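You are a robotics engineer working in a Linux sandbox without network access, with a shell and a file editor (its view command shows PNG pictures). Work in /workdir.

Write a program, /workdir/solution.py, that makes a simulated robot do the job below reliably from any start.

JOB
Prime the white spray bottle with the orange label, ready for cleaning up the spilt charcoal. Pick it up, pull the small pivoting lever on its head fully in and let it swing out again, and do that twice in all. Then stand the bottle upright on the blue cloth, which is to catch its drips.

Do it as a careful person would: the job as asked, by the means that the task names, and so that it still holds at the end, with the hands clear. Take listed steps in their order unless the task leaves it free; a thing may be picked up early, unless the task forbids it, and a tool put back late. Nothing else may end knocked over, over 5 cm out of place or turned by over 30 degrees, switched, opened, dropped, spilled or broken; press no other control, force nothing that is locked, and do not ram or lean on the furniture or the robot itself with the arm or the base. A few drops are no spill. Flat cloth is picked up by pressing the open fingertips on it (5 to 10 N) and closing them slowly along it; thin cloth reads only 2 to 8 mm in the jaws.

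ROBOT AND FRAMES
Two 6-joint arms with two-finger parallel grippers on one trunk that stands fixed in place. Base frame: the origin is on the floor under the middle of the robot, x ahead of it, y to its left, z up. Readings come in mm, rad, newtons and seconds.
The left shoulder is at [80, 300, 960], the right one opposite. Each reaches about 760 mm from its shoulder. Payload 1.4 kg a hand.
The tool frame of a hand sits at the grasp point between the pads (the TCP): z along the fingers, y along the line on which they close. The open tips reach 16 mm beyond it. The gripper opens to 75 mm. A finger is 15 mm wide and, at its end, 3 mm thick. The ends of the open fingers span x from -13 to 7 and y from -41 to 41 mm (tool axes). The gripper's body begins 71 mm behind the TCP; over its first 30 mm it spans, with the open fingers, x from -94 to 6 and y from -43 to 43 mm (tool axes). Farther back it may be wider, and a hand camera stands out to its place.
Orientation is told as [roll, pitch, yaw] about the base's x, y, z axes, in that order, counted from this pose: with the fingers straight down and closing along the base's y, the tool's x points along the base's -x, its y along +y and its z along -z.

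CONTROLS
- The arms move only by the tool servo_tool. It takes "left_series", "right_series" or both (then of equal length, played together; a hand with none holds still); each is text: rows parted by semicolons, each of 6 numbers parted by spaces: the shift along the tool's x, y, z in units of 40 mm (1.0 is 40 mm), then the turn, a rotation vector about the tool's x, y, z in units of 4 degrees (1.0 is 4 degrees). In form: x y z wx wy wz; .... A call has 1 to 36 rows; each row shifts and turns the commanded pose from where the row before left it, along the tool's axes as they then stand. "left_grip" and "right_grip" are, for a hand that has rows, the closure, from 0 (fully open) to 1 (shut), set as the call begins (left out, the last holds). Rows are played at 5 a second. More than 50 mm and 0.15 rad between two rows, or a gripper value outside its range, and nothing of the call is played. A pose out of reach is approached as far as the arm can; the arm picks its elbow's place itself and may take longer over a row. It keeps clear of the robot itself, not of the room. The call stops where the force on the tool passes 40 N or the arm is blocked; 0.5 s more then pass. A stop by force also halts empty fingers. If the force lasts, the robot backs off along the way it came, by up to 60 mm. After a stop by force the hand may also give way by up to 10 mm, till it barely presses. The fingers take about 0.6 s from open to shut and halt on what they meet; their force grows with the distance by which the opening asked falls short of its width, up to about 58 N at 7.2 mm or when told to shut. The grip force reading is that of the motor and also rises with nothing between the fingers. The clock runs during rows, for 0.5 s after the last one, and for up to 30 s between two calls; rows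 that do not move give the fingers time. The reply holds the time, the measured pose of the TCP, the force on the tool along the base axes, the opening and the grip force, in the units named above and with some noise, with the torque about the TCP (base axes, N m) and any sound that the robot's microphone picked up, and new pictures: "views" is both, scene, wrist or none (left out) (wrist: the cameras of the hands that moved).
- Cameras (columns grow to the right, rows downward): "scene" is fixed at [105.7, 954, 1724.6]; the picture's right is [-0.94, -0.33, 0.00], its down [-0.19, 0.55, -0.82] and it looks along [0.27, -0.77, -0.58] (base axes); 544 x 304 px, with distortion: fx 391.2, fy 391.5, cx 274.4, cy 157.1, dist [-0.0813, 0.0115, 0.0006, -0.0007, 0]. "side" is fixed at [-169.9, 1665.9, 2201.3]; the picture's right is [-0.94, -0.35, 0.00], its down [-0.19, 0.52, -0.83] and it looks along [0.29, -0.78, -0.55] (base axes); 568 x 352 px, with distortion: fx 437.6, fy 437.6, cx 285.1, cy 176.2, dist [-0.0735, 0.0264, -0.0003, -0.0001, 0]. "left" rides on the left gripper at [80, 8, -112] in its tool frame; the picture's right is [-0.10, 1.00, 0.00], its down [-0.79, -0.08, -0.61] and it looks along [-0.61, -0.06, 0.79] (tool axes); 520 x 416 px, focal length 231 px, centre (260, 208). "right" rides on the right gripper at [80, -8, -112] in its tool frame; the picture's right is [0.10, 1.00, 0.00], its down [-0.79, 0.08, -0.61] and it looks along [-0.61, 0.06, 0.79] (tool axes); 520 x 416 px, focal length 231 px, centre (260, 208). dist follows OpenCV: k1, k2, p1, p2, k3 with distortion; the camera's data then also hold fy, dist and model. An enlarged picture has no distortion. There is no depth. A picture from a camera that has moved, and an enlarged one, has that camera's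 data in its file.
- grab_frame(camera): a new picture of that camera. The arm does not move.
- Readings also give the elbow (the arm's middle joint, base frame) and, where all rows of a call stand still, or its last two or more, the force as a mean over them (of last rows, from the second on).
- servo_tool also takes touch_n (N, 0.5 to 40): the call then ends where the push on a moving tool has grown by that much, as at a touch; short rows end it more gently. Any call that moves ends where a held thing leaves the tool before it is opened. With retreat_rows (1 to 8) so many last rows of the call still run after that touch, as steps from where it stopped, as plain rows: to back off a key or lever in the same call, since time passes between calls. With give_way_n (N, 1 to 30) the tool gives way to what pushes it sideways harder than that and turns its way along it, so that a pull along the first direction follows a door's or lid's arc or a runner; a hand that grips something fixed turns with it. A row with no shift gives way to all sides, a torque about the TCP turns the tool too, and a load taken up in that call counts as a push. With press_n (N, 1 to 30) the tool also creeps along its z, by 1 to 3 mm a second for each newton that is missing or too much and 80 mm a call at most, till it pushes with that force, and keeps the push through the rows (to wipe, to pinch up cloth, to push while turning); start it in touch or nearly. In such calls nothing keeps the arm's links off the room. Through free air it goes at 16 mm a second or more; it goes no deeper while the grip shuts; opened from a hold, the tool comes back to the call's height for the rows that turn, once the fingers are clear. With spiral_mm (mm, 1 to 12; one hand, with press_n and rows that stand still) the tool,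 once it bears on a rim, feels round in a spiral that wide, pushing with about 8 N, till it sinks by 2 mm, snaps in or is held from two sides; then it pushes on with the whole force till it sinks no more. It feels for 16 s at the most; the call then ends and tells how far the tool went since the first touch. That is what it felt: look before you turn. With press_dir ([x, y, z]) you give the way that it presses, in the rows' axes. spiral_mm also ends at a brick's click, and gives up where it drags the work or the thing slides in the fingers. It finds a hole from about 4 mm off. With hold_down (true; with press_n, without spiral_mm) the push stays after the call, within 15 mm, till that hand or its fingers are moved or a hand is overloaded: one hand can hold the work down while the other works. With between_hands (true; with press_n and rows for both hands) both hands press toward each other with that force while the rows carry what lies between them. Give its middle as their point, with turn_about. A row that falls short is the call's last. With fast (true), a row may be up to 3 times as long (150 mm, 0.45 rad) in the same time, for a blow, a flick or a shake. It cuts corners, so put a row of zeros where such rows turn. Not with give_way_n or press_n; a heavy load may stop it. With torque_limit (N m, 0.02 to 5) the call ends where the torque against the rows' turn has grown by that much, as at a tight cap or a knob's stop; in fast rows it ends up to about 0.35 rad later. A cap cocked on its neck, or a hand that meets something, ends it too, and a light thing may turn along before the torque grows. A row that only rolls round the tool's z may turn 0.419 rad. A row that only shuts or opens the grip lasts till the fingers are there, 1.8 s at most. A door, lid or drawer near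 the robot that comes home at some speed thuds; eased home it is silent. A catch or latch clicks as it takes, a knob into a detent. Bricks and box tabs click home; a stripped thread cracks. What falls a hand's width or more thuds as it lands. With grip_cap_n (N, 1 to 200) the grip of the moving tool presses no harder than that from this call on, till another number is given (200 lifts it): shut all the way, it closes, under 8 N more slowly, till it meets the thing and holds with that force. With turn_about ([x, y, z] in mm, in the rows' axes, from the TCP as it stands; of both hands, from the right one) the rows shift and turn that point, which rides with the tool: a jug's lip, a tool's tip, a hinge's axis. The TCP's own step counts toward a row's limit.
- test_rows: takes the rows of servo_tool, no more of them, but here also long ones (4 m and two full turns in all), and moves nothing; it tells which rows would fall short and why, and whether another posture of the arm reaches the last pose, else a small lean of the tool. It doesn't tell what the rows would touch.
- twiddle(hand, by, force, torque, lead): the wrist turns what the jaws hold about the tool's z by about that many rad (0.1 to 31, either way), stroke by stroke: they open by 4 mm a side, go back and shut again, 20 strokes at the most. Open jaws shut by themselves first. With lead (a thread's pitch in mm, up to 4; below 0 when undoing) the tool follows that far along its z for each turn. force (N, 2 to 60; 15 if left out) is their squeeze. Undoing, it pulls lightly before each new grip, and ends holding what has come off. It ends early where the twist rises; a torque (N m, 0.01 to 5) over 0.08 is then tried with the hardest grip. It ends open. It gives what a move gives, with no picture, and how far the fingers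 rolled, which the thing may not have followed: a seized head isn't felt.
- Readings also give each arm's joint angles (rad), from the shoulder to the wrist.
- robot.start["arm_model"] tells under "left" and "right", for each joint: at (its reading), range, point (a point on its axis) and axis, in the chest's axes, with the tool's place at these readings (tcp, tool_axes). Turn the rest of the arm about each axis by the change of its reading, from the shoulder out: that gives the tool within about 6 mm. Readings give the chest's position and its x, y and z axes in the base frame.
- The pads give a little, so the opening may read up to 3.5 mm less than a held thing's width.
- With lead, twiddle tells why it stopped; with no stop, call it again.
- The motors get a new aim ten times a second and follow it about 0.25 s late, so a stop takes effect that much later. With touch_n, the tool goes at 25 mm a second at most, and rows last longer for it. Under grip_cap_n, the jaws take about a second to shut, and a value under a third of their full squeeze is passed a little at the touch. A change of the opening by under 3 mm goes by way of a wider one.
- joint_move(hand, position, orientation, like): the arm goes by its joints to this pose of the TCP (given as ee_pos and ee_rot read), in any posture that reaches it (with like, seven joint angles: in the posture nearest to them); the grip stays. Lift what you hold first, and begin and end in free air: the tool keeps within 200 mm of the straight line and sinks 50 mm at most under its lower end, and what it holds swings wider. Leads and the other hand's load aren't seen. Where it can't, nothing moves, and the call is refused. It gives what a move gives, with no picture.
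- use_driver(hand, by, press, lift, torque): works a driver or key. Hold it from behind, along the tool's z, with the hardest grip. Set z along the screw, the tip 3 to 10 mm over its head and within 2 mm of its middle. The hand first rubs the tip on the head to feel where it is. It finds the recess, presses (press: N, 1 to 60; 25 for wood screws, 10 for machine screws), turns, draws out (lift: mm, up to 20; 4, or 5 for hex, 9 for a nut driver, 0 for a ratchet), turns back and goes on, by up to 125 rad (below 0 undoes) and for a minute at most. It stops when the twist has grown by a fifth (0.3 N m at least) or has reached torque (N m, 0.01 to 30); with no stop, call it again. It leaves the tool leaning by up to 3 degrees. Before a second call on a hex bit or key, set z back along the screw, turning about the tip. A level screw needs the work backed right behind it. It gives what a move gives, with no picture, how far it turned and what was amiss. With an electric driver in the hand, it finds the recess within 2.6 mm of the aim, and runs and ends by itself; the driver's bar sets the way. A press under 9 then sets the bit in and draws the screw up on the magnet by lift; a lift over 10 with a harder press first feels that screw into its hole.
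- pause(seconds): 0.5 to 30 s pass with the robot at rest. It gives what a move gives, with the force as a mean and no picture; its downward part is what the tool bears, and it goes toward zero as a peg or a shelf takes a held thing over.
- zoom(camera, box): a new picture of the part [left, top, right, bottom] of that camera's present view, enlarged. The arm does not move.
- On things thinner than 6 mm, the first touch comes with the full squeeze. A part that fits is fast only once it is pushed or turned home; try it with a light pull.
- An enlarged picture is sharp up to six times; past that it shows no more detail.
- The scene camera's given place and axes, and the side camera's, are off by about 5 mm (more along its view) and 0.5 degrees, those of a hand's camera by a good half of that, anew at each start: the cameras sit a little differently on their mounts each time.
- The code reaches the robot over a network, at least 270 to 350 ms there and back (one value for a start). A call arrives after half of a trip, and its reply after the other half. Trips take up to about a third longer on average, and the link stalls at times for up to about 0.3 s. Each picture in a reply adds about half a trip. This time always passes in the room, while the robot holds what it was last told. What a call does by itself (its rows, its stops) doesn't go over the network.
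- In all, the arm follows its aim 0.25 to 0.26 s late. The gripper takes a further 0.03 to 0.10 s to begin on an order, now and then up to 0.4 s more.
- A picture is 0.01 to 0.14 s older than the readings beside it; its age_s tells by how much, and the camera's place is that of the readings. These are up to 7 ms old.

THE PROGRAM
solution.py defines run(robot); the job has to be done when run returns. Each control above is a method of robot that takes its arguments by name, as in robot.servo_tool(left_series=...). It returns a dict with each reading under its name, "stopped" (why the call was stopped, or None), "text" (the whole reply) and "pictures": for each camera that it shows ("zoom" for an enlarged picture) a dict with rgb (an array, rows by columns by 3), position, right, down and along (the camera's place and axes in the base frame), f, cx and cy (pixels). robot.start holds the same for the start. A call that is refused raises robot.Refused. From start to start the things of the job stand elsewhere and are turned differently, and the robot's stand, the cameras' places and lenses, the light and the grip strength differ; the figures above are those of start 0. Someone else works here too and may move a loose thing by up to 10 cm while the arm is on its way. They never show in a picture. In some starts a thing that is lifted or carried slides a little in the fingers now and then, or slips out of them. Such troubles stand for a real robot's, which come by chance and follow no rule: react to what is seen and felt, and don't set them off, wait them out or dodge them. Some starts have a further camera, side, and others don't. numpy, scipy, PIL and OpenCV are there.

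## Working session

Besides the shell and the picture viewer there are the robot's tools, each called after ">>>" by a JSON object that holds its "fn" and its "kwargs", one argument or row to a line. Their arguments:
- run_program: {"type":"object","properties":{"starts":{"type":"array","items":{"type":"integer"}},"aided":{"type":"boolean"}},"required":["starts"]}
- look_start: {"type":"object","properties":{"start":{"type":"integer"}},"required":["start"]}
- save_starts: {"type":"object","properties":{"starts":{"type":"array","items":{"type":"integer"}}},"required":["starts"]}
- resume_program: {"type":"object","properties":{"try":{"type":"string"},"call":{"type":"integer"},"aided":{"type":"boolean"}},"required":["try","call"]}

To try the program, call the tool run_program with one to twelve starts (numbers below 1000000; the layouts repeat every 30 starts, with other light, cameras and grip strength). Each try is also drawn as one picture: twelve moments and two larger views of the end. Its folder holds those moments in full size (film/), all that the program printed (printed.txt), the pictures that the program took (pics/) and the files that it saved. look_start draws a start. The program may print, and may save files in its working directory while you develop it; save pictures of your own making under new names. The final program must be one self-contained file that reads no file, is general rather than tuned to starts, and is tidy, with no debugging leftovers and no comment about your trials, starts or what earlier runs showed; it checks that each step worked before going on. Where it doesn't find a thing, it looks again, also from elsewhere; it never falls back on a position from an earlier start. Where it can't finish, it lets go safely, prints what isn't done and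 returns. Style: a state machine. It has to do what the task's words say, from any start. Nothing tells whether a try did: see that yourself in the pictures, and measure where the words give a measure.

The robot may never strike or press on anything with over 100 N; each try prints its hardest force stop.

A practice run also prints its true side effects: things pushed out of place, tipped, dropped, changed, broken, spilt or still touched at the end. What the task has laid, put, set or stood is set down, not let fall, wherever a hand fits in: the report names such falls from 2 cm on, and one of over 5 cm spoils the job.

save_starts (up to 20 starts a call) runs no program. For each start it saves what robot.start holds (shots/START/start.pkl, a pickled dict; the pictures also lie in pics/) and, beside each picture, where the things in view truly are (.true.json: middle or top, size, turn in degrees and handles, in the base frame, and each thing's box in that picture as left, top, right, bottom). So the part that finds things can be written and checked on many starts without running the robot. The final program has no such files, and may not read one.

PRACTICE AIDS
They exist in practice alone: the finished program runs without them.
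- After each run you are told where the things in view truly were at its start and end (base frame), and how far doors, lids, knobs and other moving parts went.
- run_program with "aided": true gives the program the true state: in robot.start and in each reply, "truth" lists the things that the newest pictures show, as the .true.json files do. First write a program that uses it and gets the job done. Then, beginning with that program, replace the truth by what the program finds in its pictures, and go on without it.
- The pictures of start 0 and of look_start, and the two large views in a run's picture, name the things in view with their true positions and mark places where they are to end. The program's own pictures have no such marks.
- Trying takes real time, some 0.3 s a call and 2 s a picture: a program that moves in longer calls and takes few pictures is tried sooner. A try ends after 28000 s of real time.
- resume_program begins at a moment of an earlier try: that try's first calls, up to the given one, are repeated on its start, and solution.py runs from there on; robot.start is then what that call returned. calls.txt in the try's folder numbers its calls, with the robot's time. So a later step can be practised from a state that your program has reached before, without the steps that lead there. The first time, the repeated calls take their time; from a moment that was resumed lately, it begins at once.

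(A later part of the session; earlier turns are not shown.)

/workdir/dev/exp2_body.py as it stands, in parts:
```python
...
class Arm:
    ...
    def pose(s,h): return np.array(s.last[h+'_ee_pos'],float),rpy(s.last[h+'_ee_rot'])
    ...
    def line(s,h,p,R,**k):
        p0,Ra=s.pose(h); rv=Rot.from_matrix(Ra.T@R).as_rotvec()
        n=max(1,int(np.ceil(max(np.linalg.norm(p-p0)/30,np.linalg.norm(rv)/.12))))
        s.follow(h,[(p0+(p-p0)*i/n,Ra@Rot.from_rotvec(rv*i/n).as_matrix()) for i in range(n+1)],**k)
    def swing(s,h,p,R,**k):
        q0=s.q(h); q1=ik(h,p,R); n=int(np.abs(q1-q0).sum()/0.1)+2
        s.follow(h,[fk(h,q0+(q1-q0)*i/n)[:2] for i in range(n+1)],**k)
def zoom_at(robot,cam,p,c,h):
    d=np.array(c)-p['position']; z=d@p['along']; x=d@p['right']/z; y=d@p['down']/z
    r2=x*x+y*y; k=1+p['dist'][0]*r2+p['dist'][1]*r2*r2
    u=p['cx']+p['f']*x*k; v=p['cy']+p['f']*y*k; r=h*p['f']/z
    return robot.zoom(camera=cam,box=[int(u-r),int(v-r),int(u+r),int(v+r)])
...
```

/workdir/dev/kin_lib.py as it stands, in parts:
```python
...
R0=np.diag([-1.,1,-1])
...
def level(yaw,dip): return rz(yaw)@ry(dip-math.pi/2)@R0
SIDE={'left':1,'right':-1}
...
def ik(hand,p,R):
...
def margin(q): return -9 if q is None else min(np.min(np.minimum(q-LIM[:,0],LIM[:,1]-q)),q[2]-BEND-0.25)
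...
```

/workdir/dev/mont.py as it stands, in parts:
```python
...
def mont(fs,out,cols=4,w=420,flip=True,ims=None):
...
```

View /workdir/dev/v.png

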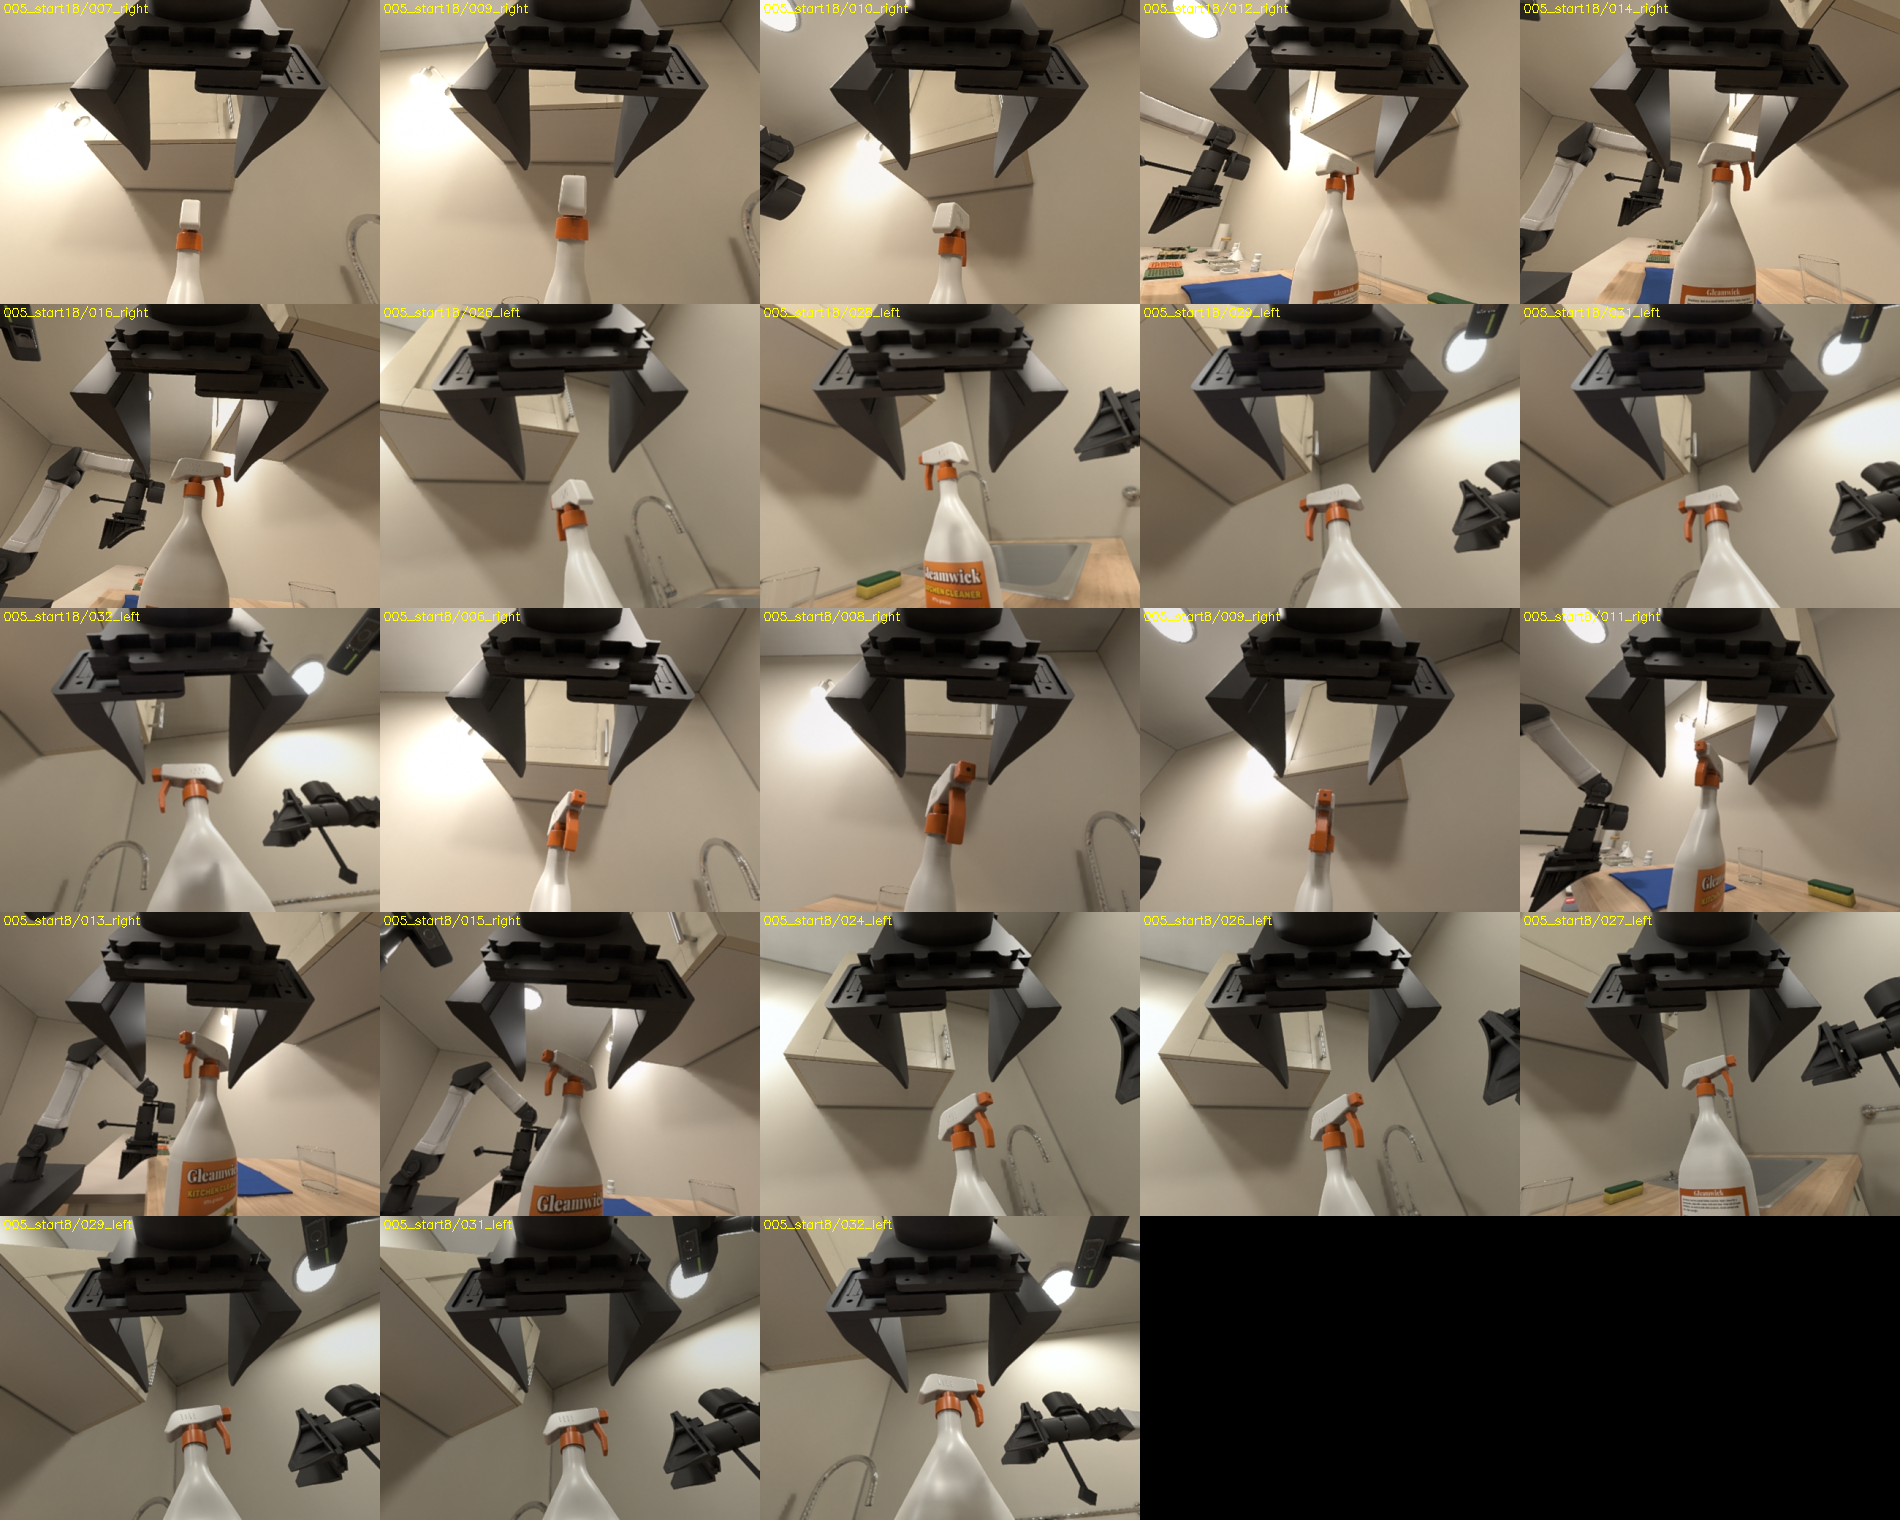

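```bash
cd /workdir; cat > dev/vis.py <<'E'
import math, json
import cv2, numpy as np
from scipy.spatial.transform import Rotation
UP=np.array([0.,0,1])
def rot(v): return Rotation.from_rotvec(v).as_matrix()
def rotvec(R): return Rotation.from_matrix(R).as_rotvec()
def rz(a): c,s=math.cos(a),math.sin(a); return np.array([[c,-s,0],[s,c,0],[0,0,1]])
def ry(a): c,s=math.cos(a),math.sin(a); return np.array([[c,0,s],[0,1,0],[-s,0,c]])

class Picture:
    def __init__(self, data):
        self.rgb=np.asarray(data['rgb'],np.float32)[...,:3]
        self.eye=np.array(data['position'],float)
        axes=np.array([data['right'],data['down'],data['along']],float)
        u,_,v=np.linalg.svd(axes); self.axes=u@v
        self.f=np.array([data['f'],data.get('fy',data['f'])],float)
        self.centre=np.array([data['cx'],data['cy']],float)-0.5
        self.k=np.array(data.get('dist',[0,0]),float)[:2]
        self.size=np.array(self.rgb.shape[1::-1])
        self.smooth=cv2.GaussianBlur(self.rgb,(0,0),0.7)
        r,g,b=np.moveaxis(self.smooth,2,0)
        warm=(r-b)/(r+b+8); red=(r-g)/(r+g+8)
        self.orange=np.clip((warm-0.36)/0.2,0,1)*np.clip((red-0.14)/0.1,0,1)*np.clip((r-35)/25,0,1)*np.clip((g-b)/(g+8)/0.15,0,1)
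        self.white=np.clip((0.22-np.abs(warm))/0.12,0,1)*np.clip((g-70)/80,0,1)
    def depth(self,p): return (p-self.eye)@self.axes[2]
    def project(self,p):
        c=(p-self.eye)@self.axes.T; xy=c[...,:2]/np.maximum(c[...,2:],1.0)
        r2=np.minimum((xy**2).sum(-1,keepdims=True),1.0)
        return self.centre+self.f*xy*(1+self.k[0]*r2+self.k[1]*r2*r2)
    def ray(self,px):
        d=(np.asarray(px,float)-self.centre)/self.f; xy=d
        for _ in range(4):
            r2=(xy**2).sum(-1,keepdims=True); xy=d/(1+self.k[0]*r2+self.k[1]*r2*r2)
        return np.concatenate([xy,np.ones_like(xy[...,:1])],-1)@self.axes
    def on_plane(self,px,z):
        d=self.ray(px); return self.eye+d*(z-self.eye[2])/np.minimum(d[...,2:],-1e-3)
    def inside(self,px,edge=0): return np.all((px>=edge)&(px<=self.size-1-edge),-1)

BACKGROUND,WHITE,ORANGE,LABEL=0,1,2,3
SH=dict(a0=48,b0=25,a1=51.5,b1=28.5,a2=52,b2=29,a3=50,b3=28,a4=44,b4=25.5,a5=33,b5=21,a6=20,b6=15.5,r7=13.9,r8=13.5,n=2.5,
 rc=16,zc0=209.5,zc1=227.5,rs=10.5,hw=11,hf=43.5,htf=270,htb=267,hub=-22,hus=-30,tu0=-39,tz0=232,tu1=-34,tz1=228,hzb=240,hzf=251,
 nu=58,nz0=252.5,nz1=268,nw=8,gw=7,g0=32,g1=41.5,g2=38.7,g3=46,g4=38,g5=43.5,gzk=223,gzt=202,pu=35.5)
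def ring(z,a,b,n=2.0):
    t=np.linspace(0,2*math.pi,32,endpoint=False); c,s=np.cos(t),np.sin(t)
    return np.c_[a*np.sign(c)*np.abs(c)**(2/n),b*np.sign(s)*np.abs(s)**(2/n),np.full(32,z)]
def slab(outline,half): return np.array([(u,v,z) for u,z in outline for v in (-half,half)],float)
def build(S,pull=0.0):
    g=type('S',(),S)
    sec=[(0,g.a0,g.b0,g.n),(6,g.a1,g.b1,g.n),(55,g.a2,g.b2,g.n),(100,g.a2,g.b2,g.n),(115,g.a3,g.b3,g.n),(130,g.a4,g.b4,g.n),(150,g.a5,g.b5,(g.n+2)/2),(172,g.a6,g.b6,2),(186,g.r7,g.r7,2),(g.zc0,g.r8,g.r8,2)]
    body=[(LABEL if lo[0]<100 else WHITE,np.vstack([ring(*lo),ring(*hi)])) for lo,hi in zip(sec,sec[1:])]
    collar=(ORANGE,np.vstack([ring(g.zc0,g.rc,g.rc),ring(g.zc1,g.rc,g.rc)]))
    stem=(ORANGE,np.vstack([ring(g.zc1,g.rs,g.rs),ring(g.hzb,g.rs,g.rs)]))
    head=(WHITE,slab([(g.hf,g.htf),(g.hub,g.htb),(g.hus,259),(g.tu0+(g.hus-g.tu0)*(g.hzb-g.tz0)/(259-g.tz0),g.hzb),(12,g.hzb),(g.hf,g.hzf)],g.hw))
    tail=(WHITE,slab([(g.tu0+(g.hus-g.tu0)*(g.hzb-g.tz0)/(259-g.tz0),g.hzb),(g.tu0,g.tz0),(g.tu1,g.tz1),(-16,g.hzb)],g.hw))
    nozzle=(ORANGE,slab([(g.hf,g.nz0),(g.nu,g.nz0),(g.nu,g.nz1),(g.hf,g.nz1)],g.nw))
    pv=np.array([g.pu,0,248]); turn=lambda v:(v-pv)@ry(pull).T+pv
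    zz=lambda u:g.hzb+(g.hzf-g.hzb)*(u-12)/(g.hf-12)
    t1=(ORANGE,turn(slab([(g.g0,zz(g.g0)),(g.g1,zz(g.g1)),(g.g3,g.gzk),(g.g2,g.gzk)],g.gw)))
    t2=(ORANGE,turn(slab([(g.g2,g.gzk),(g.g3,g.gzk),(g.g5,g.gzt),(g.g4,g.gzt)],g.gw)))
    return body,collar,stem,head,tail,nozzle,t1,t2
def stacked(parts,eye,axis):
    gap=lambda part:max(part[1][:,axis].min()-eye[axis],eye[axis]-part[1][:,axis].max())
    return sorted(parts,key=gap,reverse=True)
def far_to_near(M,eye):
    body,collar,stem,head,tail,nozzle,t1,t2=M
    column=stacked([body[-1],collar,stem],eye,2)
    middle=[tail]+column+[t1,t2] if eye[0]>17 else [t1,t2]+column+[tail] if eye[0]<-17 else [t1,t2,tail]+column
    top=[head,nozzle] if eye[0]>44 else [nozzle,head]
    low=stacked(body[:-1],eye,2)
    return low+middle+top if eye[2]>244 else top+low+middle if eye[2]>186 else top+middle+low
PIVOT=np.array([0,0,220.])
def outlines(pic,M,p,R):
    out=[]
    for kind,v in far_to_near(M,R.T@(pic.eye-p)):
        w=v@R.T+p
        if pic.depth(w).min()<12: continue
        px=pic.project(w); idx=cv2.convexHull(px.astype(np.float32),clockwise=False,returnPoints=False)[:,0]
        out.append((kind,v[idx],px[idx],v,idx))
    return out
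def paint(lines,shape,values,offset=0,scale=1.0):
    im=np.zeros(shape,np.uint8)
    for l,val in zip(lines,values):
        cv2.fillConvexPoly(im,np.round(np.clip((l[2]-offset)*scale,-3e4,3e4)*16).astype(np.int32),int(val),shift=4)
    return im
def rim(pic,M,p,R,spacing=3.0,links=False):
    lines=outlines(pic,M,p,R)
    if not lines: return None
    ids=paint(lines,pic.rgb.shape[:2],range(1,len(lines)+1)); kinds=np.array([BACKGROUND]+[l[0] for l in lines])
    out=[]
    for i,(kind,v,px,allv,idx) in enumerate(lines,1):
        d=np.roll(px,-1,0)-px; L=np.hypot(*d.T)+1e-9; cum=np.r_[0,np.cumsum(L)]
        s=np.arange(spacing/2,min(cum[-1],6000),spacing); e=np.searchsorted(cum,s)-1; t=((s-cum[e])/L[e])[:,None]
        at=px[e]+t*d[e]; n=np.c_[d[e,1],-d[e,0]]/L[e,None]
        ok=pic.inside(at,4); e,t,at,n=e[ok],t[ok],at[ok],n[ok]
        look=lambda k:ids[tuple(np.round(at+k*n).astype(int).T[::-1])]
        a,b=look(-1.5),look(2.0); other=kinds[b]
        ok=(a==i)&(b<i)&(other!=kind)&(other!=LABEL)&((kind!=LABEL)|(other==BACKGROUND))
        depth=pic.depth(v@R.T+p); z0,z1=depth[e,None],np.roll(depth,-1)[e,None]; t=t*z0/(t*z0+(1-t)*z1)
        pts=v[e]+t*(np.roll(v,-1,0)[e]-v[e])
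        out.append(np.c_[pts,n,(kind==ORANGE)*1.0-(other==ORANGE),np.full(len(e),id_of(M,allv)),idx[e],np.roll(idx,-1)[e],t][ok])
    return np.vstack(out)
def flat(M): return list(M[0])+list(M[1:])
def id_of(M,v): return [k for k,q in enumerate(flat(M)) if q[1] is v][0]
def find_edges(pic,at,n,sign,reach):
    s=np.arange(-reach-2,reach+2.01,0.5); grid=(at[:,None]+s[None,:,None]*n[:,None]).astype(np.float32)
    take=lambda im:cv2.remap(im,grid[...,0],grid[...,1],cv2.INTER_LINEAR,borderMode=cv2.BORDER_REPLICATE)
    col,org=take(pic.smooth),take(pic.orange)
    step=np.linalg.norm(col[:,5:-3]-col[:,3:-5],axis=2)
    o_in,o_out=org[:,:-8],org[:,8:]; lum=col.max(2); l_in,l_out=lum[:,:-8],lum[:,8:]
    sign=sign[:,None]
    fits=np.where(sign!=0,np.clip(sign*(o_in-o_out)*1.5,0,1),np.clip((l_in-50)/40,0,1)*np.clip((l_out-35)/50,0,1))
    strength=step/(step+10)*fits
    s=s[4:-4]; peak=np.zeros_like(step,bool); peak[:,1:-1]=(step[:,1:-1]>=step[:,:-2])&(step[:,1:-1]>step[:,2:])
    k=np.clip(np.argmax(strength*peak*np.exp(-0.5*(s/reach)**2),1),1,len(s)-2); i=np.arange(len(k))
    a,b,c=step[i,k-1],step[i,k],step[i,k+1]
    return s[k]+0.25*np.clip((a-c)/np.minimum(a-2*b+c,-1e-6),-1,1),strength[i,k]*peak[i,k]
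def refine(pic,M,p,R,prior,sigma,reaches=(8,6,4,3,2,2)):
    p0,Rp=prior; W=1/np.array(sigma,float)**2
    for reach in reaches:
        e=rim(pic,M,p,R)
        if e is None or len(e)<20: return p,R,0.0,0.0,None
        pts,n,sign=e[:,:3],e[:,3:5],e[:,5]
        at=pic.project(pts@R.T+p); off,strength=find_edges(pic,at,n,sign,reach); goal=at+off[:,None]*n
        for _ in range(3):
            c=p+R@PIVOT; w=pts@R.T+p; now=pic.project(w); res=((goal-now)*n).sum(1)
            g=np.stack([((pic.project(w+d*0.01)-now)*n).sum(1)/0.01 for d in np.eye(3)],1)
            J=np.c_[g,np.cross(w-c,g)]
            wt=strength**2*np.where(sign!=0,1.0,0.5)/(1+(res/(0.35*reach))**2)
            H=J.T@(J*wt[:,None])+np.diag(W)
            x=np.linalg.solve(H,J.T@(wt*res)+W*np.r_[p0+Rp@PIVOT-c,rotvec(Rp@R.T)])
            R=rot(x[3:])@R; p=c+x[:3]-R@PIVOT
    hit=(np.abs(res)<1.3)&(strength>0.25)
    return p,R,(hit&(sign!=0)).sum()/max((sign!=0).sum(),15),(hit&(sign==0)).sum()/max((sign==0).sum(),15),(e,goal,wt,H)
def slide(pic,M,p,R,window):
    """best shift in the picture of the model at this pose; window in mm"""
    c=p+R@PIVOT; per_mm=pic.f[0]/max(pic.depth(c),30); scale=min(1.0,0.5/per_mm)
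    lines=outlines(pic,M,p,R)
    if not lines: return -1,p
    px=np.vstack([l[2] for l in lines]); w=window*per_mm; mid=pic.project(c)
    lo=np.maximum(px.min(0),mid-230*per_mm)-8*per_mm; hi=np.minimum(px.max(0),mid+230*per_mm)+8*per_mm
    shape=np.ceil((hi-lo)*scale).astype(int); m=int(w*scale)+1
    t=paint(lines,shape[::-1],[l[0] for l in lines],lo,scale)
    near=lambda mask,mm:cv2.dilate(mask.astype(np.uint8),np.ones((2*max(1,round(mm*per_mm*scale))+1,)*2,np.uint8))>0
    o,wh=t==ORANGE,t==WHITE; around=near(o,8)&~o&(t!=LABEL); out=near(wh,6)&(t==BACKGROUND)
    if o.sum()<3 or wh.sum()<3: return -1,p
    A=np.array([[1/scale,0,lo[0]-m/scale],[0,1/scale,lo[1]-m/scale]])
    crop=lambda im:cv2.warpAffine(im,A,tuple(shape+2*m),flags=cv2.INTER_LINEAR|cv2.WARP_INVERSE_MAP)
    corr=lambda im,k:cv2.matchTemplate(crop(im),k.astype(np.float32),cv2.TM_CCORR)
    score=corr(pic.orange,(o-1.0*around)/o.sum())+0.5*corr(pic.white,wh/wh.sum()-out/max(out.sum(),1))
    _,best,_,k=cv2.minMaxLoc(score)
    to=pic.ray(mid+(np.array(k)-m)/scale)
    return best,p+pic.eye+to*pic.depth(c)-c
def load(f):
    f=f.replace('.png',''); d=json.load(open(f+'.json')); d['rgb']=cv2.imread(f+'.png')[...,::-1]; return Picture(d)
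def draw(pic,M,p,R,z=3,half=None):
    im=cv2.resize(pic.rgb[...,::-1].astype('u1'),None,fx=z,fy=z,interpolation=cv2.INTER_CUBIC)
    e=rim(pic,M,p,R,2.0)
    if e is not None:
      for q,s in zip(pic.project(e[:,:3]@R.T+p),e[:,5]): cv2.circle(im,tuple(np.round((q+.5)*z-.5).astype(int)),1,(255,255,0) if s else (0,200,0),-1)
    if half:
        c=p+R@np.array([5,0,half[1]]); m=((pic.project(c)+.5)*z); r=half[0]*pic.f[0]/pic.depth(c)*z
        im=cv2.warpAffine(im,np.array([[r/250,0,m[0]-r],[0,r/250,m[1]-r*.8]]),(500,400),flags=cv2.INTER_AREA|cv2.WARP_INVERSE_MAP)
    return im
E
cat > dev/calib0.py <<'E'
import sys,glob,time,pickle; sys.path.insert(0,'dev'); from vis import *; from mont import mont
M=build(SH)
T={'005_start18':(502,-53,5),'005_start8':(442,-65,205),'003_start11':(538,-137,174),'003_start25':(643,-144,-9)}
fs=[];ims=[];out=[]
for d,(x,y,yaw) in T.items():
    seen=set()
    for f in sorted(glob.glob(f'runs/{d}/pics/*.png')):
        if '000_' in f: continue
        pic=load(f); key=tuple(np.round(pic.eye/5))+(round(pic.f[0]),)
        if key in seen: continue
        seen.add(key); t=time.time()
        R=rz(np.radians(yaw)); p=np.array([x,y,910.])-3*R[:,0]
        dirn=(p+PIVOT-pic.eye); dirn/=np.linalg.norm(dirn)
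        sc,p1=max((slide(pic,M,p+k*dirn,R,50) for k in (-20,0,20)),key=lambda a:a[0])
        p2,R2,so,sw,info=refine(pic,M,p1,R,(p1,R),[15,15,15,.08,.08,.1],(8,8,6,4,3,2,2))
        print(f[5:],round(sc,2),np.round(p2+R2@PIVOT-p-PIVOT),np.round(np.degrees(rotvec(R2@R.T)),1),round(so,2),round(sw,2),round(time.time()-t,2))
        fs.append(f); ims.append(draw(pic,M,p2,R2,3,(110,205))); out.append((f,p2,R2))
pickle.dump(out,open('dev/views.pkl','wb'))
mont(fs,'dev/v.png',7,270,ims=ims)
E
python3 dev/calib0.py
```

```text
005_start18/pics/001_zoom.png 0.86 [  3.  13. -13.] [-0.5 -0.3  1.5] 0.82 0.72 0.07
005_start18/pics/002_zoom.png 1.1 [ 5. -3. -7.] [-0.6 -0.5 -1. ] 0.91 0.82 0.07
005_start18/pics/007_right.png 0.83 [ 7. -2. -5.] [-0.5 -4.3 -3. ] 0.95 0.89 0.06
005_start18/pics/009_right.png 0.85 [ 6. -5. -5.] [-1.  -2.7 -2.6] 1.0 0.88 0.06
005_start18/pics/010_right.png 0.76 [ 8. -3. -7.] [-0.5 -2.6 -0.3] 0.75 0.91 0.06
005_start18/pics/012_right.png 0.7 [ 5. -2. -9.] [-1.9  1.   0.6] 0.78 0.74 0.06
005_start18/pics/014_right.png 0.6 [ 3. -7. -8.] [-0.  -0.4  2.5] 0.5 0.85 0.07
005_start18/pics/016_right.png 0.61 [ 5. -1. -6.] [-0.8 -0.1 -1.2] 0.68 0.69 0.07
005_start18/pics/026_left.png 0.7 [-11.   2.  20.] [-3.3 -1.4 -3. ] 0.67 0.66 0.07
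005_start18/pics/028_left.png 0.75 [-9. 10. 19.] [-2.5 -1.8 -1.9] 0.56 0.91 0.07
005_start18/pics/029_left.png 0.41 [-10.   3.  17.] [-5.  -3.1  0.3] 0.46 0.88 0.07
005_start18/pics/032_left.png 0.42 [-9.  3. 10.] [-4.7 -1.6  1.5] 0.38 0.88 0.07
005_start8/pics/001_zoom.png 1.19 [-7.  6.  8.] [-3.7 -0.6  1.1] 0.9 0.74 0.06
005_start8/pics/002_zoom.png 1.12 [-3.  4.  1.] [ 0.2  0.7 -0.2] 0.74 0.59 0.07
005_start8/pics/006_right.png 0.64 [2. 9. 5.] [ 0.6 -0.4  1.1] 0.67 0.87 0.06
005_start8/pics/008_right.png 0.64 [2. 6. 3.] [ 1.  -0.6  0.6] 0.57 0.85 0.06
005_start8/pics/009_right.png 0.47 [1. 8. 8.] [ 1.  -0.1  0.7] 0.69 0.66 0.06
005_start8/pics/011_right.png 0.54 [-3.  7.  7.] [-1.3  1.6 -0.3] 0.59 0.74 0.06
005_start8/pics/013_right.png 0.6 [-5.  3.  8.] [-0.2 -0.1 -2.4] 0.78 0.77 0.06
005_start8/pics/015_right.png 0.61 [-5.  1.  7.] [-0.6 -0.4 -3. ] 0.78 0.58 0.06
005_start8/pics/024_left.png 0.58 [ 5. -8.  9.] [-1.9  0.2 -0.2] 0.73 0.8 0.07
005_start8/pics/026_left.png 0.59 [ 5. -8.  9.] [-1.9  0.2 -0.6] 0.68 0.81 0.07
005_start8/pics/027_left.png 0.83 [-2. -5.  9.] [-1.4  0.1 -0.6] 0.76 0.77 0.06
005_start8/pics/029_left.png 0.4 [-5. -1.  5.] [-2.4 -2.6 -1.8] 0.53 0.9 0.07
005_start8/pics/031_left.png 0.42 [-5. -1.  5.] [-2.4 -2.7 -1.7] 0.49 0.93 0.07
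005_start8/pics/032_left.png 0.48 [-6.  1.  3.] [-2.8 -1.6 -1.5] 0.55 0.79 0.07
003_start11/pics/001_zoom.png 1.03 [-7. -5.  1.] [-2.2  0.   0.8] 0.9 0.77 0.07
003_start11/pics/002_zoom.png 0.89 [-6.  1.  3.] [ 2.1 -1.   0.6] 0.73 0.69 0.08
003_start11/pics/003_zoom.png 1.15 [ -4. -10.  -3.] [-1.1 -0.4  1.8] 0.92 0.58 0.07
003_start11/pics/004_zoom.png 1.01 [-2.  9.  6.] [ 4.  -0.4  0.3] 0.67 0.68 0.07
003_start25/pics/001_zoom.png 1.05 [-2. 15. 16.] [-2.6  0.4 -1.5] 0.82 0.73 0.06
003_start25/pics/002_zoom.png 0.95 [-2. 15. 15.] [ 0.1  0.3 -2.3] 0.62 0.6 0.07
003_start25/pics/003_zoom.png 1.12 [-3.  2. -1.] [-1.9  0.  -0.3] 0.93 0.75 0.07
003_start25/pics/004_zoom.png 0.97 [-3.  9.  2.] [-0.  -0.9 -0.2] 0.7 0.68 0.08
```

View /workdir/dev/v.png

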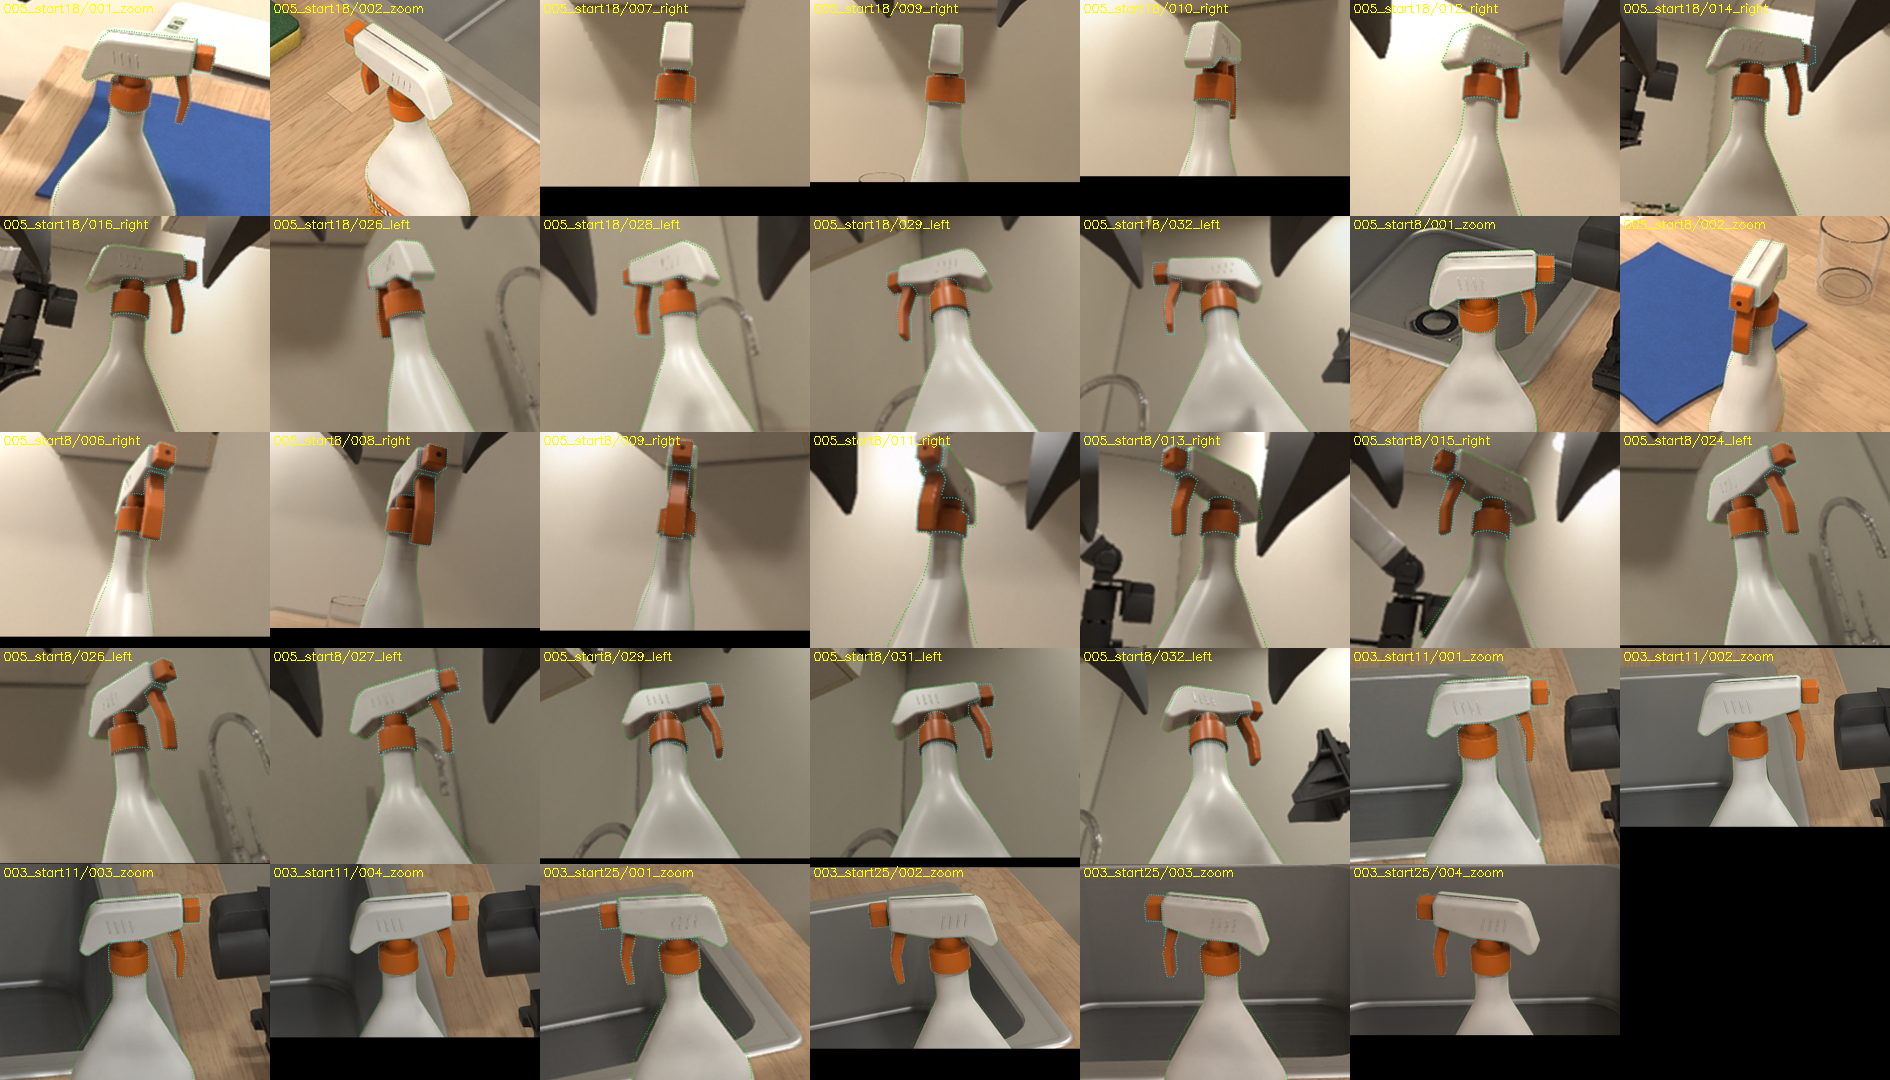

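```bash
cd /workdir; cat > dev/ba.py <<'E'
import sys,glob,time,pickle; sys.path.insert(0,'dev'); from vis import *; from mont import mont
views=pickle.load(open('dev/views.pkl','rb'))
T={'005_start18':(502,-53,5),'005_start8':(442,-65,205),'003_start11':(538,-137,174),'003_start25':(643,-144,-9)}
pics=[load(f) for f,_,_ in views]; poses=[(p,R) for _,p,R in views]
S=dict(SH); keys=[k for k in S if k not in('pu',)]
sig=np.array([0.1 if k in('htf',) else 0.3 if k in('b2','n') else 3 for k in keys])
for it in range(8):
    M=build(S); F=flat(M); dF=[]
    for k in keys:
        S2=dict(S); S2[k]+=0.01; dF.append([(b[1]-a[1])/0.01 for a,b in zip(F,flat(build(S2)))])
    Hs=np.diag(1/sig**2); gs=np.array([SH[k]-S[k] for k in keys])/sig**2; tot=[]
    for i,pic in enumerate(pics):
        f=views[i][0]; x,y,yaw=T[f.split('/')[1]]; R0=rz(np.radians(yaw)); p0=np.array([x,y,910.])-3*R0[:,0]
        sg=[12,12,12,.008,.008,.012] if 'zoom' in f else [15,15,15,.06,.06,.06]
        p,R,so,sw,(e,goal,wt,H)=refine(pic,M,*poses[i],(p0,R0),sg,(4,3,3) if pic.f[0]<1500 else (8,6,5)); poses[i]=(p,R)
        w=e[:,:3]@R.T+p; n=e[:,3:5]; now=pic.project(w); res=((goal-now)*n).sum(1); c=p+R@PIVOT
        g=np.stack([((pic.project(w+d*0.01)-now)*n).sum(1)/0.01 for d in np.eye(3)],1); J=np.c_[g,np.cross(w-c,g)]
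        part,a,b,t=e[:,6].astype(int),e[:,7].astype(int),e[:,8].astype(int),e[:,9:10]
        off=np.r_[0,np.cumsum([len(q[1]) for q in F])]
        Js=np.zeros((len(e),len(keys)))
        for k in range(len(keys)):
            D=np.vstack(dF[k]); Js[:,k]=((((1-t)*D[off[part]+a]+t*D[off[part]+b])@R.T)*g).sum(1)
        A=Js.T@(Js*wt[:,None]); B=Js.T@(J*wt[:,None])
        Hs+=A-B@np.linalg.solve(H,B.T); gs+=Js.T@(wt*res); tot.append((so,sw))
    dx=np.linalg.solve(Hs,gs)
    for k,d in zip(keys,dx): S[k]+=d
    print(it,np.round(np.mean(tot,0),3),np.round(np.abs(dx).max(),2))
print({k:round(float(v),1) for k,v in S.items()})
pickle.dump(S,open('dev/S.pkl','wb'))
M=build(S)
for i,(f,_,_) in enumerate(views):
    x,y,yaw=T[f.split('/')[1]]; R0=rz(np.radians(yaw)); p0=np.array([x,y,910.]); p,R=poses[i]
    if 'zoom' in f: print(f[5:],np.round(R0.T@(p+R@PIVOT-p0-PIVOT)),np.round(np.degrees(rotvec(R@R0.T)),1),np.round(tot[i],2))
idx=[0,1,7,10,11,15,19,25,26,27,30,31]
mont([views[i][0] for i in idx],'dev/v.png',4,470,ims=[draw(pics[i],M,*poses[i],4,(75,225) if i not in(26,30) else (190,140)) for i in idx])
E
python3 dev/ba.py
```

```text
0 [0.707 0.74 ] 4.5
1 [0.82 0.89] 4.5
2 [0.828 0.907] 3.15
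3 [0.834 0.923] 1.79
4 [0.834 0.924] 3.79
5 [0.83  0.921] 2.18
6 [0.833 0.924] 1.69
7 [0.83  0.923] 5.02
{'a0': 48.0, 'b0': 25.0, 'a1': 52.5, 'b1': 27.1, 'a2': 53.2, 'b2': 29.2, 'a3': 48.9, 'b3': 26.7, 'a4': 40.7, 'b4': 22.0, 'a5': 30.4, 'b5': 21.4, 'a6': 18.4, 'b6': 17.9, 'r7': 13.4, 'r8': 13.7, 'n': 2.5, 'rc': 16.2, 'zc0': 209.4, 'zc1': 226.8, 'rs': 10.6, 'hw': 11.1, 'hf': 43.6, 'htf': 270.1, 'htb': 267.0, 'hub': -23.2, 'hus': -31.6, 'tu0': -39.2, 'tz0': 232.1, 'tu1': -32.9, 'tz1': 227.0, 'hzb': 239.8, 'hzf': 250.3, 'nu': 57.6, 'nz0': 252.7, 'nz1': 267.5, 'nw': 7.1, 'gw': 5.9, 'g0': 30.9, 'g1': 39.3, 'g2': 39.5, 'g3': 46.5, 'g4': 38.2, 'g5': 43.7, 'gzk': 221.9, 'gzt': 202.0, 'pu': 35.5}
005_start18/pics/001_zoom.png [ 2.  1. -5.] [0.1 0.2 0.1] [0.82 0.85]
005_start18/pics/002_zoom.png [ 3. -3. -8.] [-0.2 -0.4 -0.4] [0.96 0.97]
005_start8/pics/001_zoom.png [ 1. -8.  7.] [-0.   0.4  0.4] [0.97 0.96]
005_start8/pics/002_zoom.png [ 1. -5.  3.] [ 0.3  0.3 -0.4] [0.84 0.71]
003_start11/pics/001_zoom.png [3. 6. 0.] [-0.4 -0.6  0.1] [0.95 0.96]
003_start11/pics/002_zoom.png [3. 3. 1.] [-0.4 -0.6  0.9] [0.91 0.85]
003_start11/pics/003_zoom.png [-0. -1.  3.] [0.2 0.  0.4] [0.94 0.81]
003_start11/pics/004_zoom.png [-0. -3.  4.] [0.3 0.1 0.8] [0.9  0.68]
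003_start25/pics/001_zoom.png [-8.  8. 12.] [-0.2  0.2 -0.4] [0.94 0.9 ]
003_start25/pics/002_zoom.png [-8. 11. 14.] [ 0.1  0.4 -1.4] [0.82 0.8 ]
003_start25/pics/003_zoom.png [-6. -1. -3.] [-0.   0.1 -0.5] [0.97 0.97]
003_start25/pics/004_zoom.png [-6.  1. -2.] [-0.3 -0.2 -0.6] [0.9 0.9]
```

View /workdir/dev/v.png

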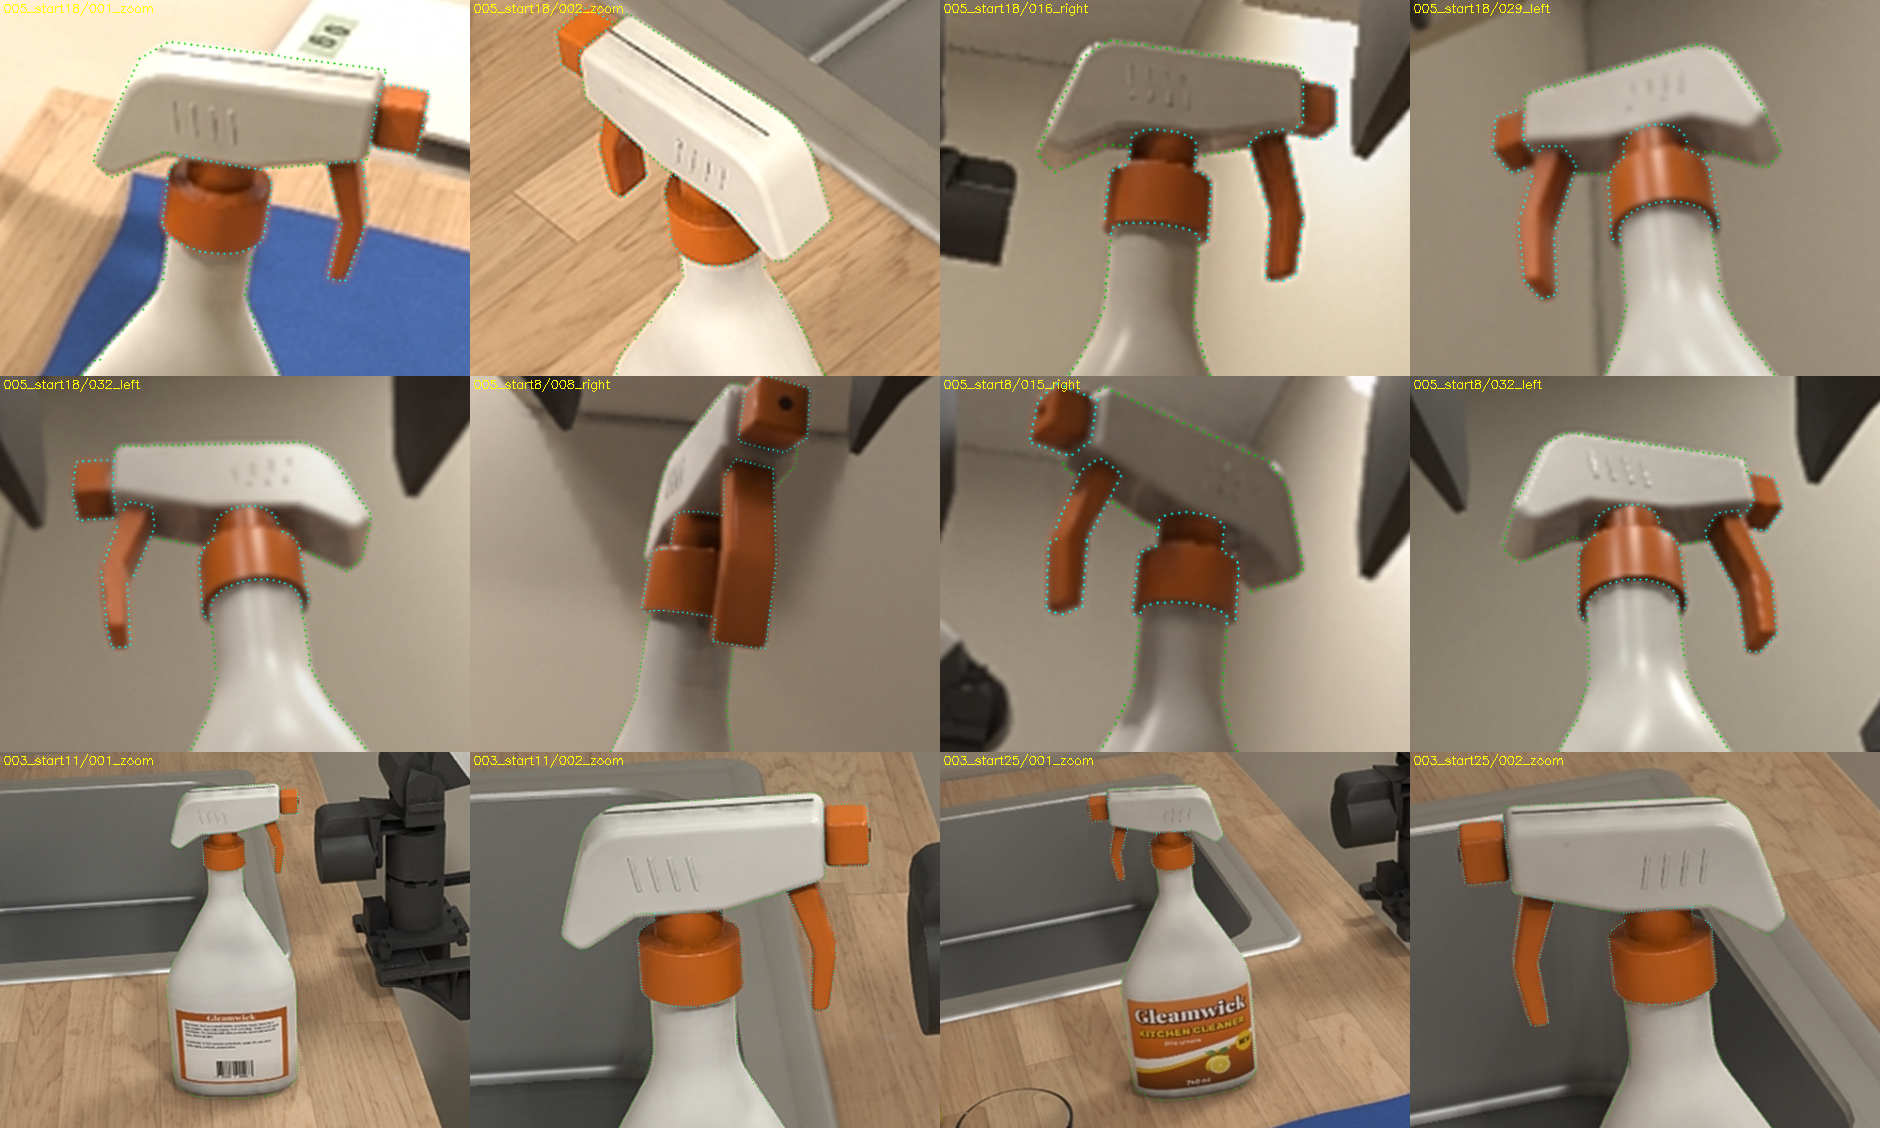

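```bash
cd /workdir; python3 - <<'E'
import re,pickle
S=pickle.load(open('dev/S.pkl','rb')); S={k:round(float(v),1) for k,v in S.items()}
S.update(b3=27.5,b4=24.5,b5=20.8,b6=16.5,a4=41.5,a2=52.7)
t=open('dev/vis.py').read()
t=re.sub(r"SH=dict\(.*?pu=35.5\)","SH="+repr(S),t,flags=re.S); open('dev/vis.py','w').write(t)
E
cat > dev/exp3_body.py <<'E'
M=build(SH)
def sight(robot,a,h,p,R,label=''):
    pic=Picture(robot.grab_frame(camera=h)['pictures'][h])
    dirn=(p+R@PIVOT-pic.eye); dirn/=np.linalg.norm(dirn)
    sc,p1=max((slide(pic,M,p+k*dirn,R,40) for k in (-15,0,15)),key=lambda a:a[0])
    p2,R2,so,sw,info=refine(pic,M,p1,R,(p1,R),[15,15,15,.07,.07,.07],(8,8,6,4,3,2,2))
    tp,tR=a.pose(h)
    print('sight',label,h,round(sc,2),round(so,2),round(sw,2),'tcp in bottle',np.round(R2.T@(tp-p2),1),'rot',np.round(np.degrees(rotvec(R2@R.T)),1))
    return p2,R2
def run(robot):
    a=Arm(robot); S=robot.start['pictures']
    b=[t for t in robot.start['truth'] if t['name']=='spray bottle'][0]; c=np.array(b['centre']); n=np.radians(b['yaw']+180)
    Rb=rz(n); pb=np.r_[c[:2],910]-2.5*Rb[:,0]
    back=math.cos(n)>0
    for h in SIDE:
        p,R=a.pose(h); a.line(h,np.r_[p[0]-20,p[1],1020],R); a.swing(h,np.array([330,300*SIDE[h],1150.]),level(0,0))
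    h='right'; G=level(0 if back else np.pi,np.radians(8)); g=np.array([5 if back else 2,0,251.])
    p,R=pb,Rb
    a.swing(h,p+R@(g-G[:,2]*120),R@G)
    for d in (60,0,0):
        p,R=sight(robot,a,h,p,R); a.line(h,p+R@(g-G[:,2]*d),R@G)
    p,R=sight(robot,a,h,p,R)
    a.last=robot.servo_tool(right_series='0 0 0 0 0 0;'*4+'0 0 0 0 0 0',right_grip=1); print('open',a.last['right_opening'],a.last['right_gripper_force'],a.last['right_wrist_force'])
    p,R=sight(robot,a,h,p,R)
    tp,tR=a.pose(h); inh=(tR.T@(p-tp),tR.T@R)
    a.line(h,tp+[0,0,60],tR); print(robot.pause(seconds=1)['right_wrist_force'])
    held=lambda:(a.pose('right')[0]+a.pose('right')[1]@inh[0],a.pose('right')[1]@inh[1])
    sight(robot,a,h,*held(),'lifted')
    yaw=math.atan2(tR[1,2],tR[0,2])
    a.line(h,np.array([500,0,tp[2]+60]),rz(np.radians(38)-yaw)@tR)
    p,R=sight(robot,a,h,*held(),'carried')
    h='left'; G=level(-np.pi/2 if back else np.pi/2,np.radians(-25)); g=np.array([15,3 if back else -3,204.]); away=-level(-np.pi/2 if back else np.pi/2,0)[:,2]
    print('margin',margin(ik(h,p+R@(g+away*80),R@G)))
    a.swing(h,p+R@(g+away*80),R@G)
    for d in (35,35,0,0):
        p,R=sight(robot,a,h,p,R); a.line(h,p+R@(g+away*d),R@G)
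    p,R=sight(robot,a,h,p,R)
    zoom_at(robot,'scene',S['scene'],p+R@PIVOT,120); zoom_at(robot,'side',S['side'],p+R@PIVOT,120)
    for w in (66,62,58,54,50,46,0,75,0,75):
        a.last=r=robot.servo_tool(left_series='0 0 0 0 0 0;'*3+'0 0 0 0 0 0',left_grip=1-w/75,views='wrist' if w in(0,75,58) else 'none')
        tr=[t for t in r.get('truth',[]) if 'trigger' in t['name']]
        print(w,r['left_opening'],r['left_gripper_force'],r['left_wrist_force'],r['right_wrist_force'],r['right_opening'],r['stopped'],tr[0]['now'] if tr else None,[l for l in r['text'].split('\n') if 'sound' in l])
    zoom_at(robot,'scene',S['scene'],p+R@PIVOT,120)
    sight(robot,a,'right',*held(),'after')
    a.line(h,p+R@(g+away*80),R@G)
    tp,tR=a.pose('right')
    for k in range(8):
        tp,tR=a.pose('right'); a.line('right',tp-[0,0,10],tR); print(a.last['right_ee_pos'],a.last['right_wrist_force'],a.last['right_torque'])
    robot.servo_tool(right_series='0 0 0 0 0 0;'*4+'0 0 0 0 0 0',right_grip=0)
    a.line('right',tp-tR[:,2]*80,tR)
E
(cat dev/kin_lib.py dev/vis.py; sed '/^def run/,$d' dev/exp2_body.py | sed "s/print(h,'err'.*/s.last['stopped'] and print(h,s.last['stopped'],np.round(a-p,1))/"; cat dev/exp3_body.py) > solution.py
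```

```text
(no output)
```

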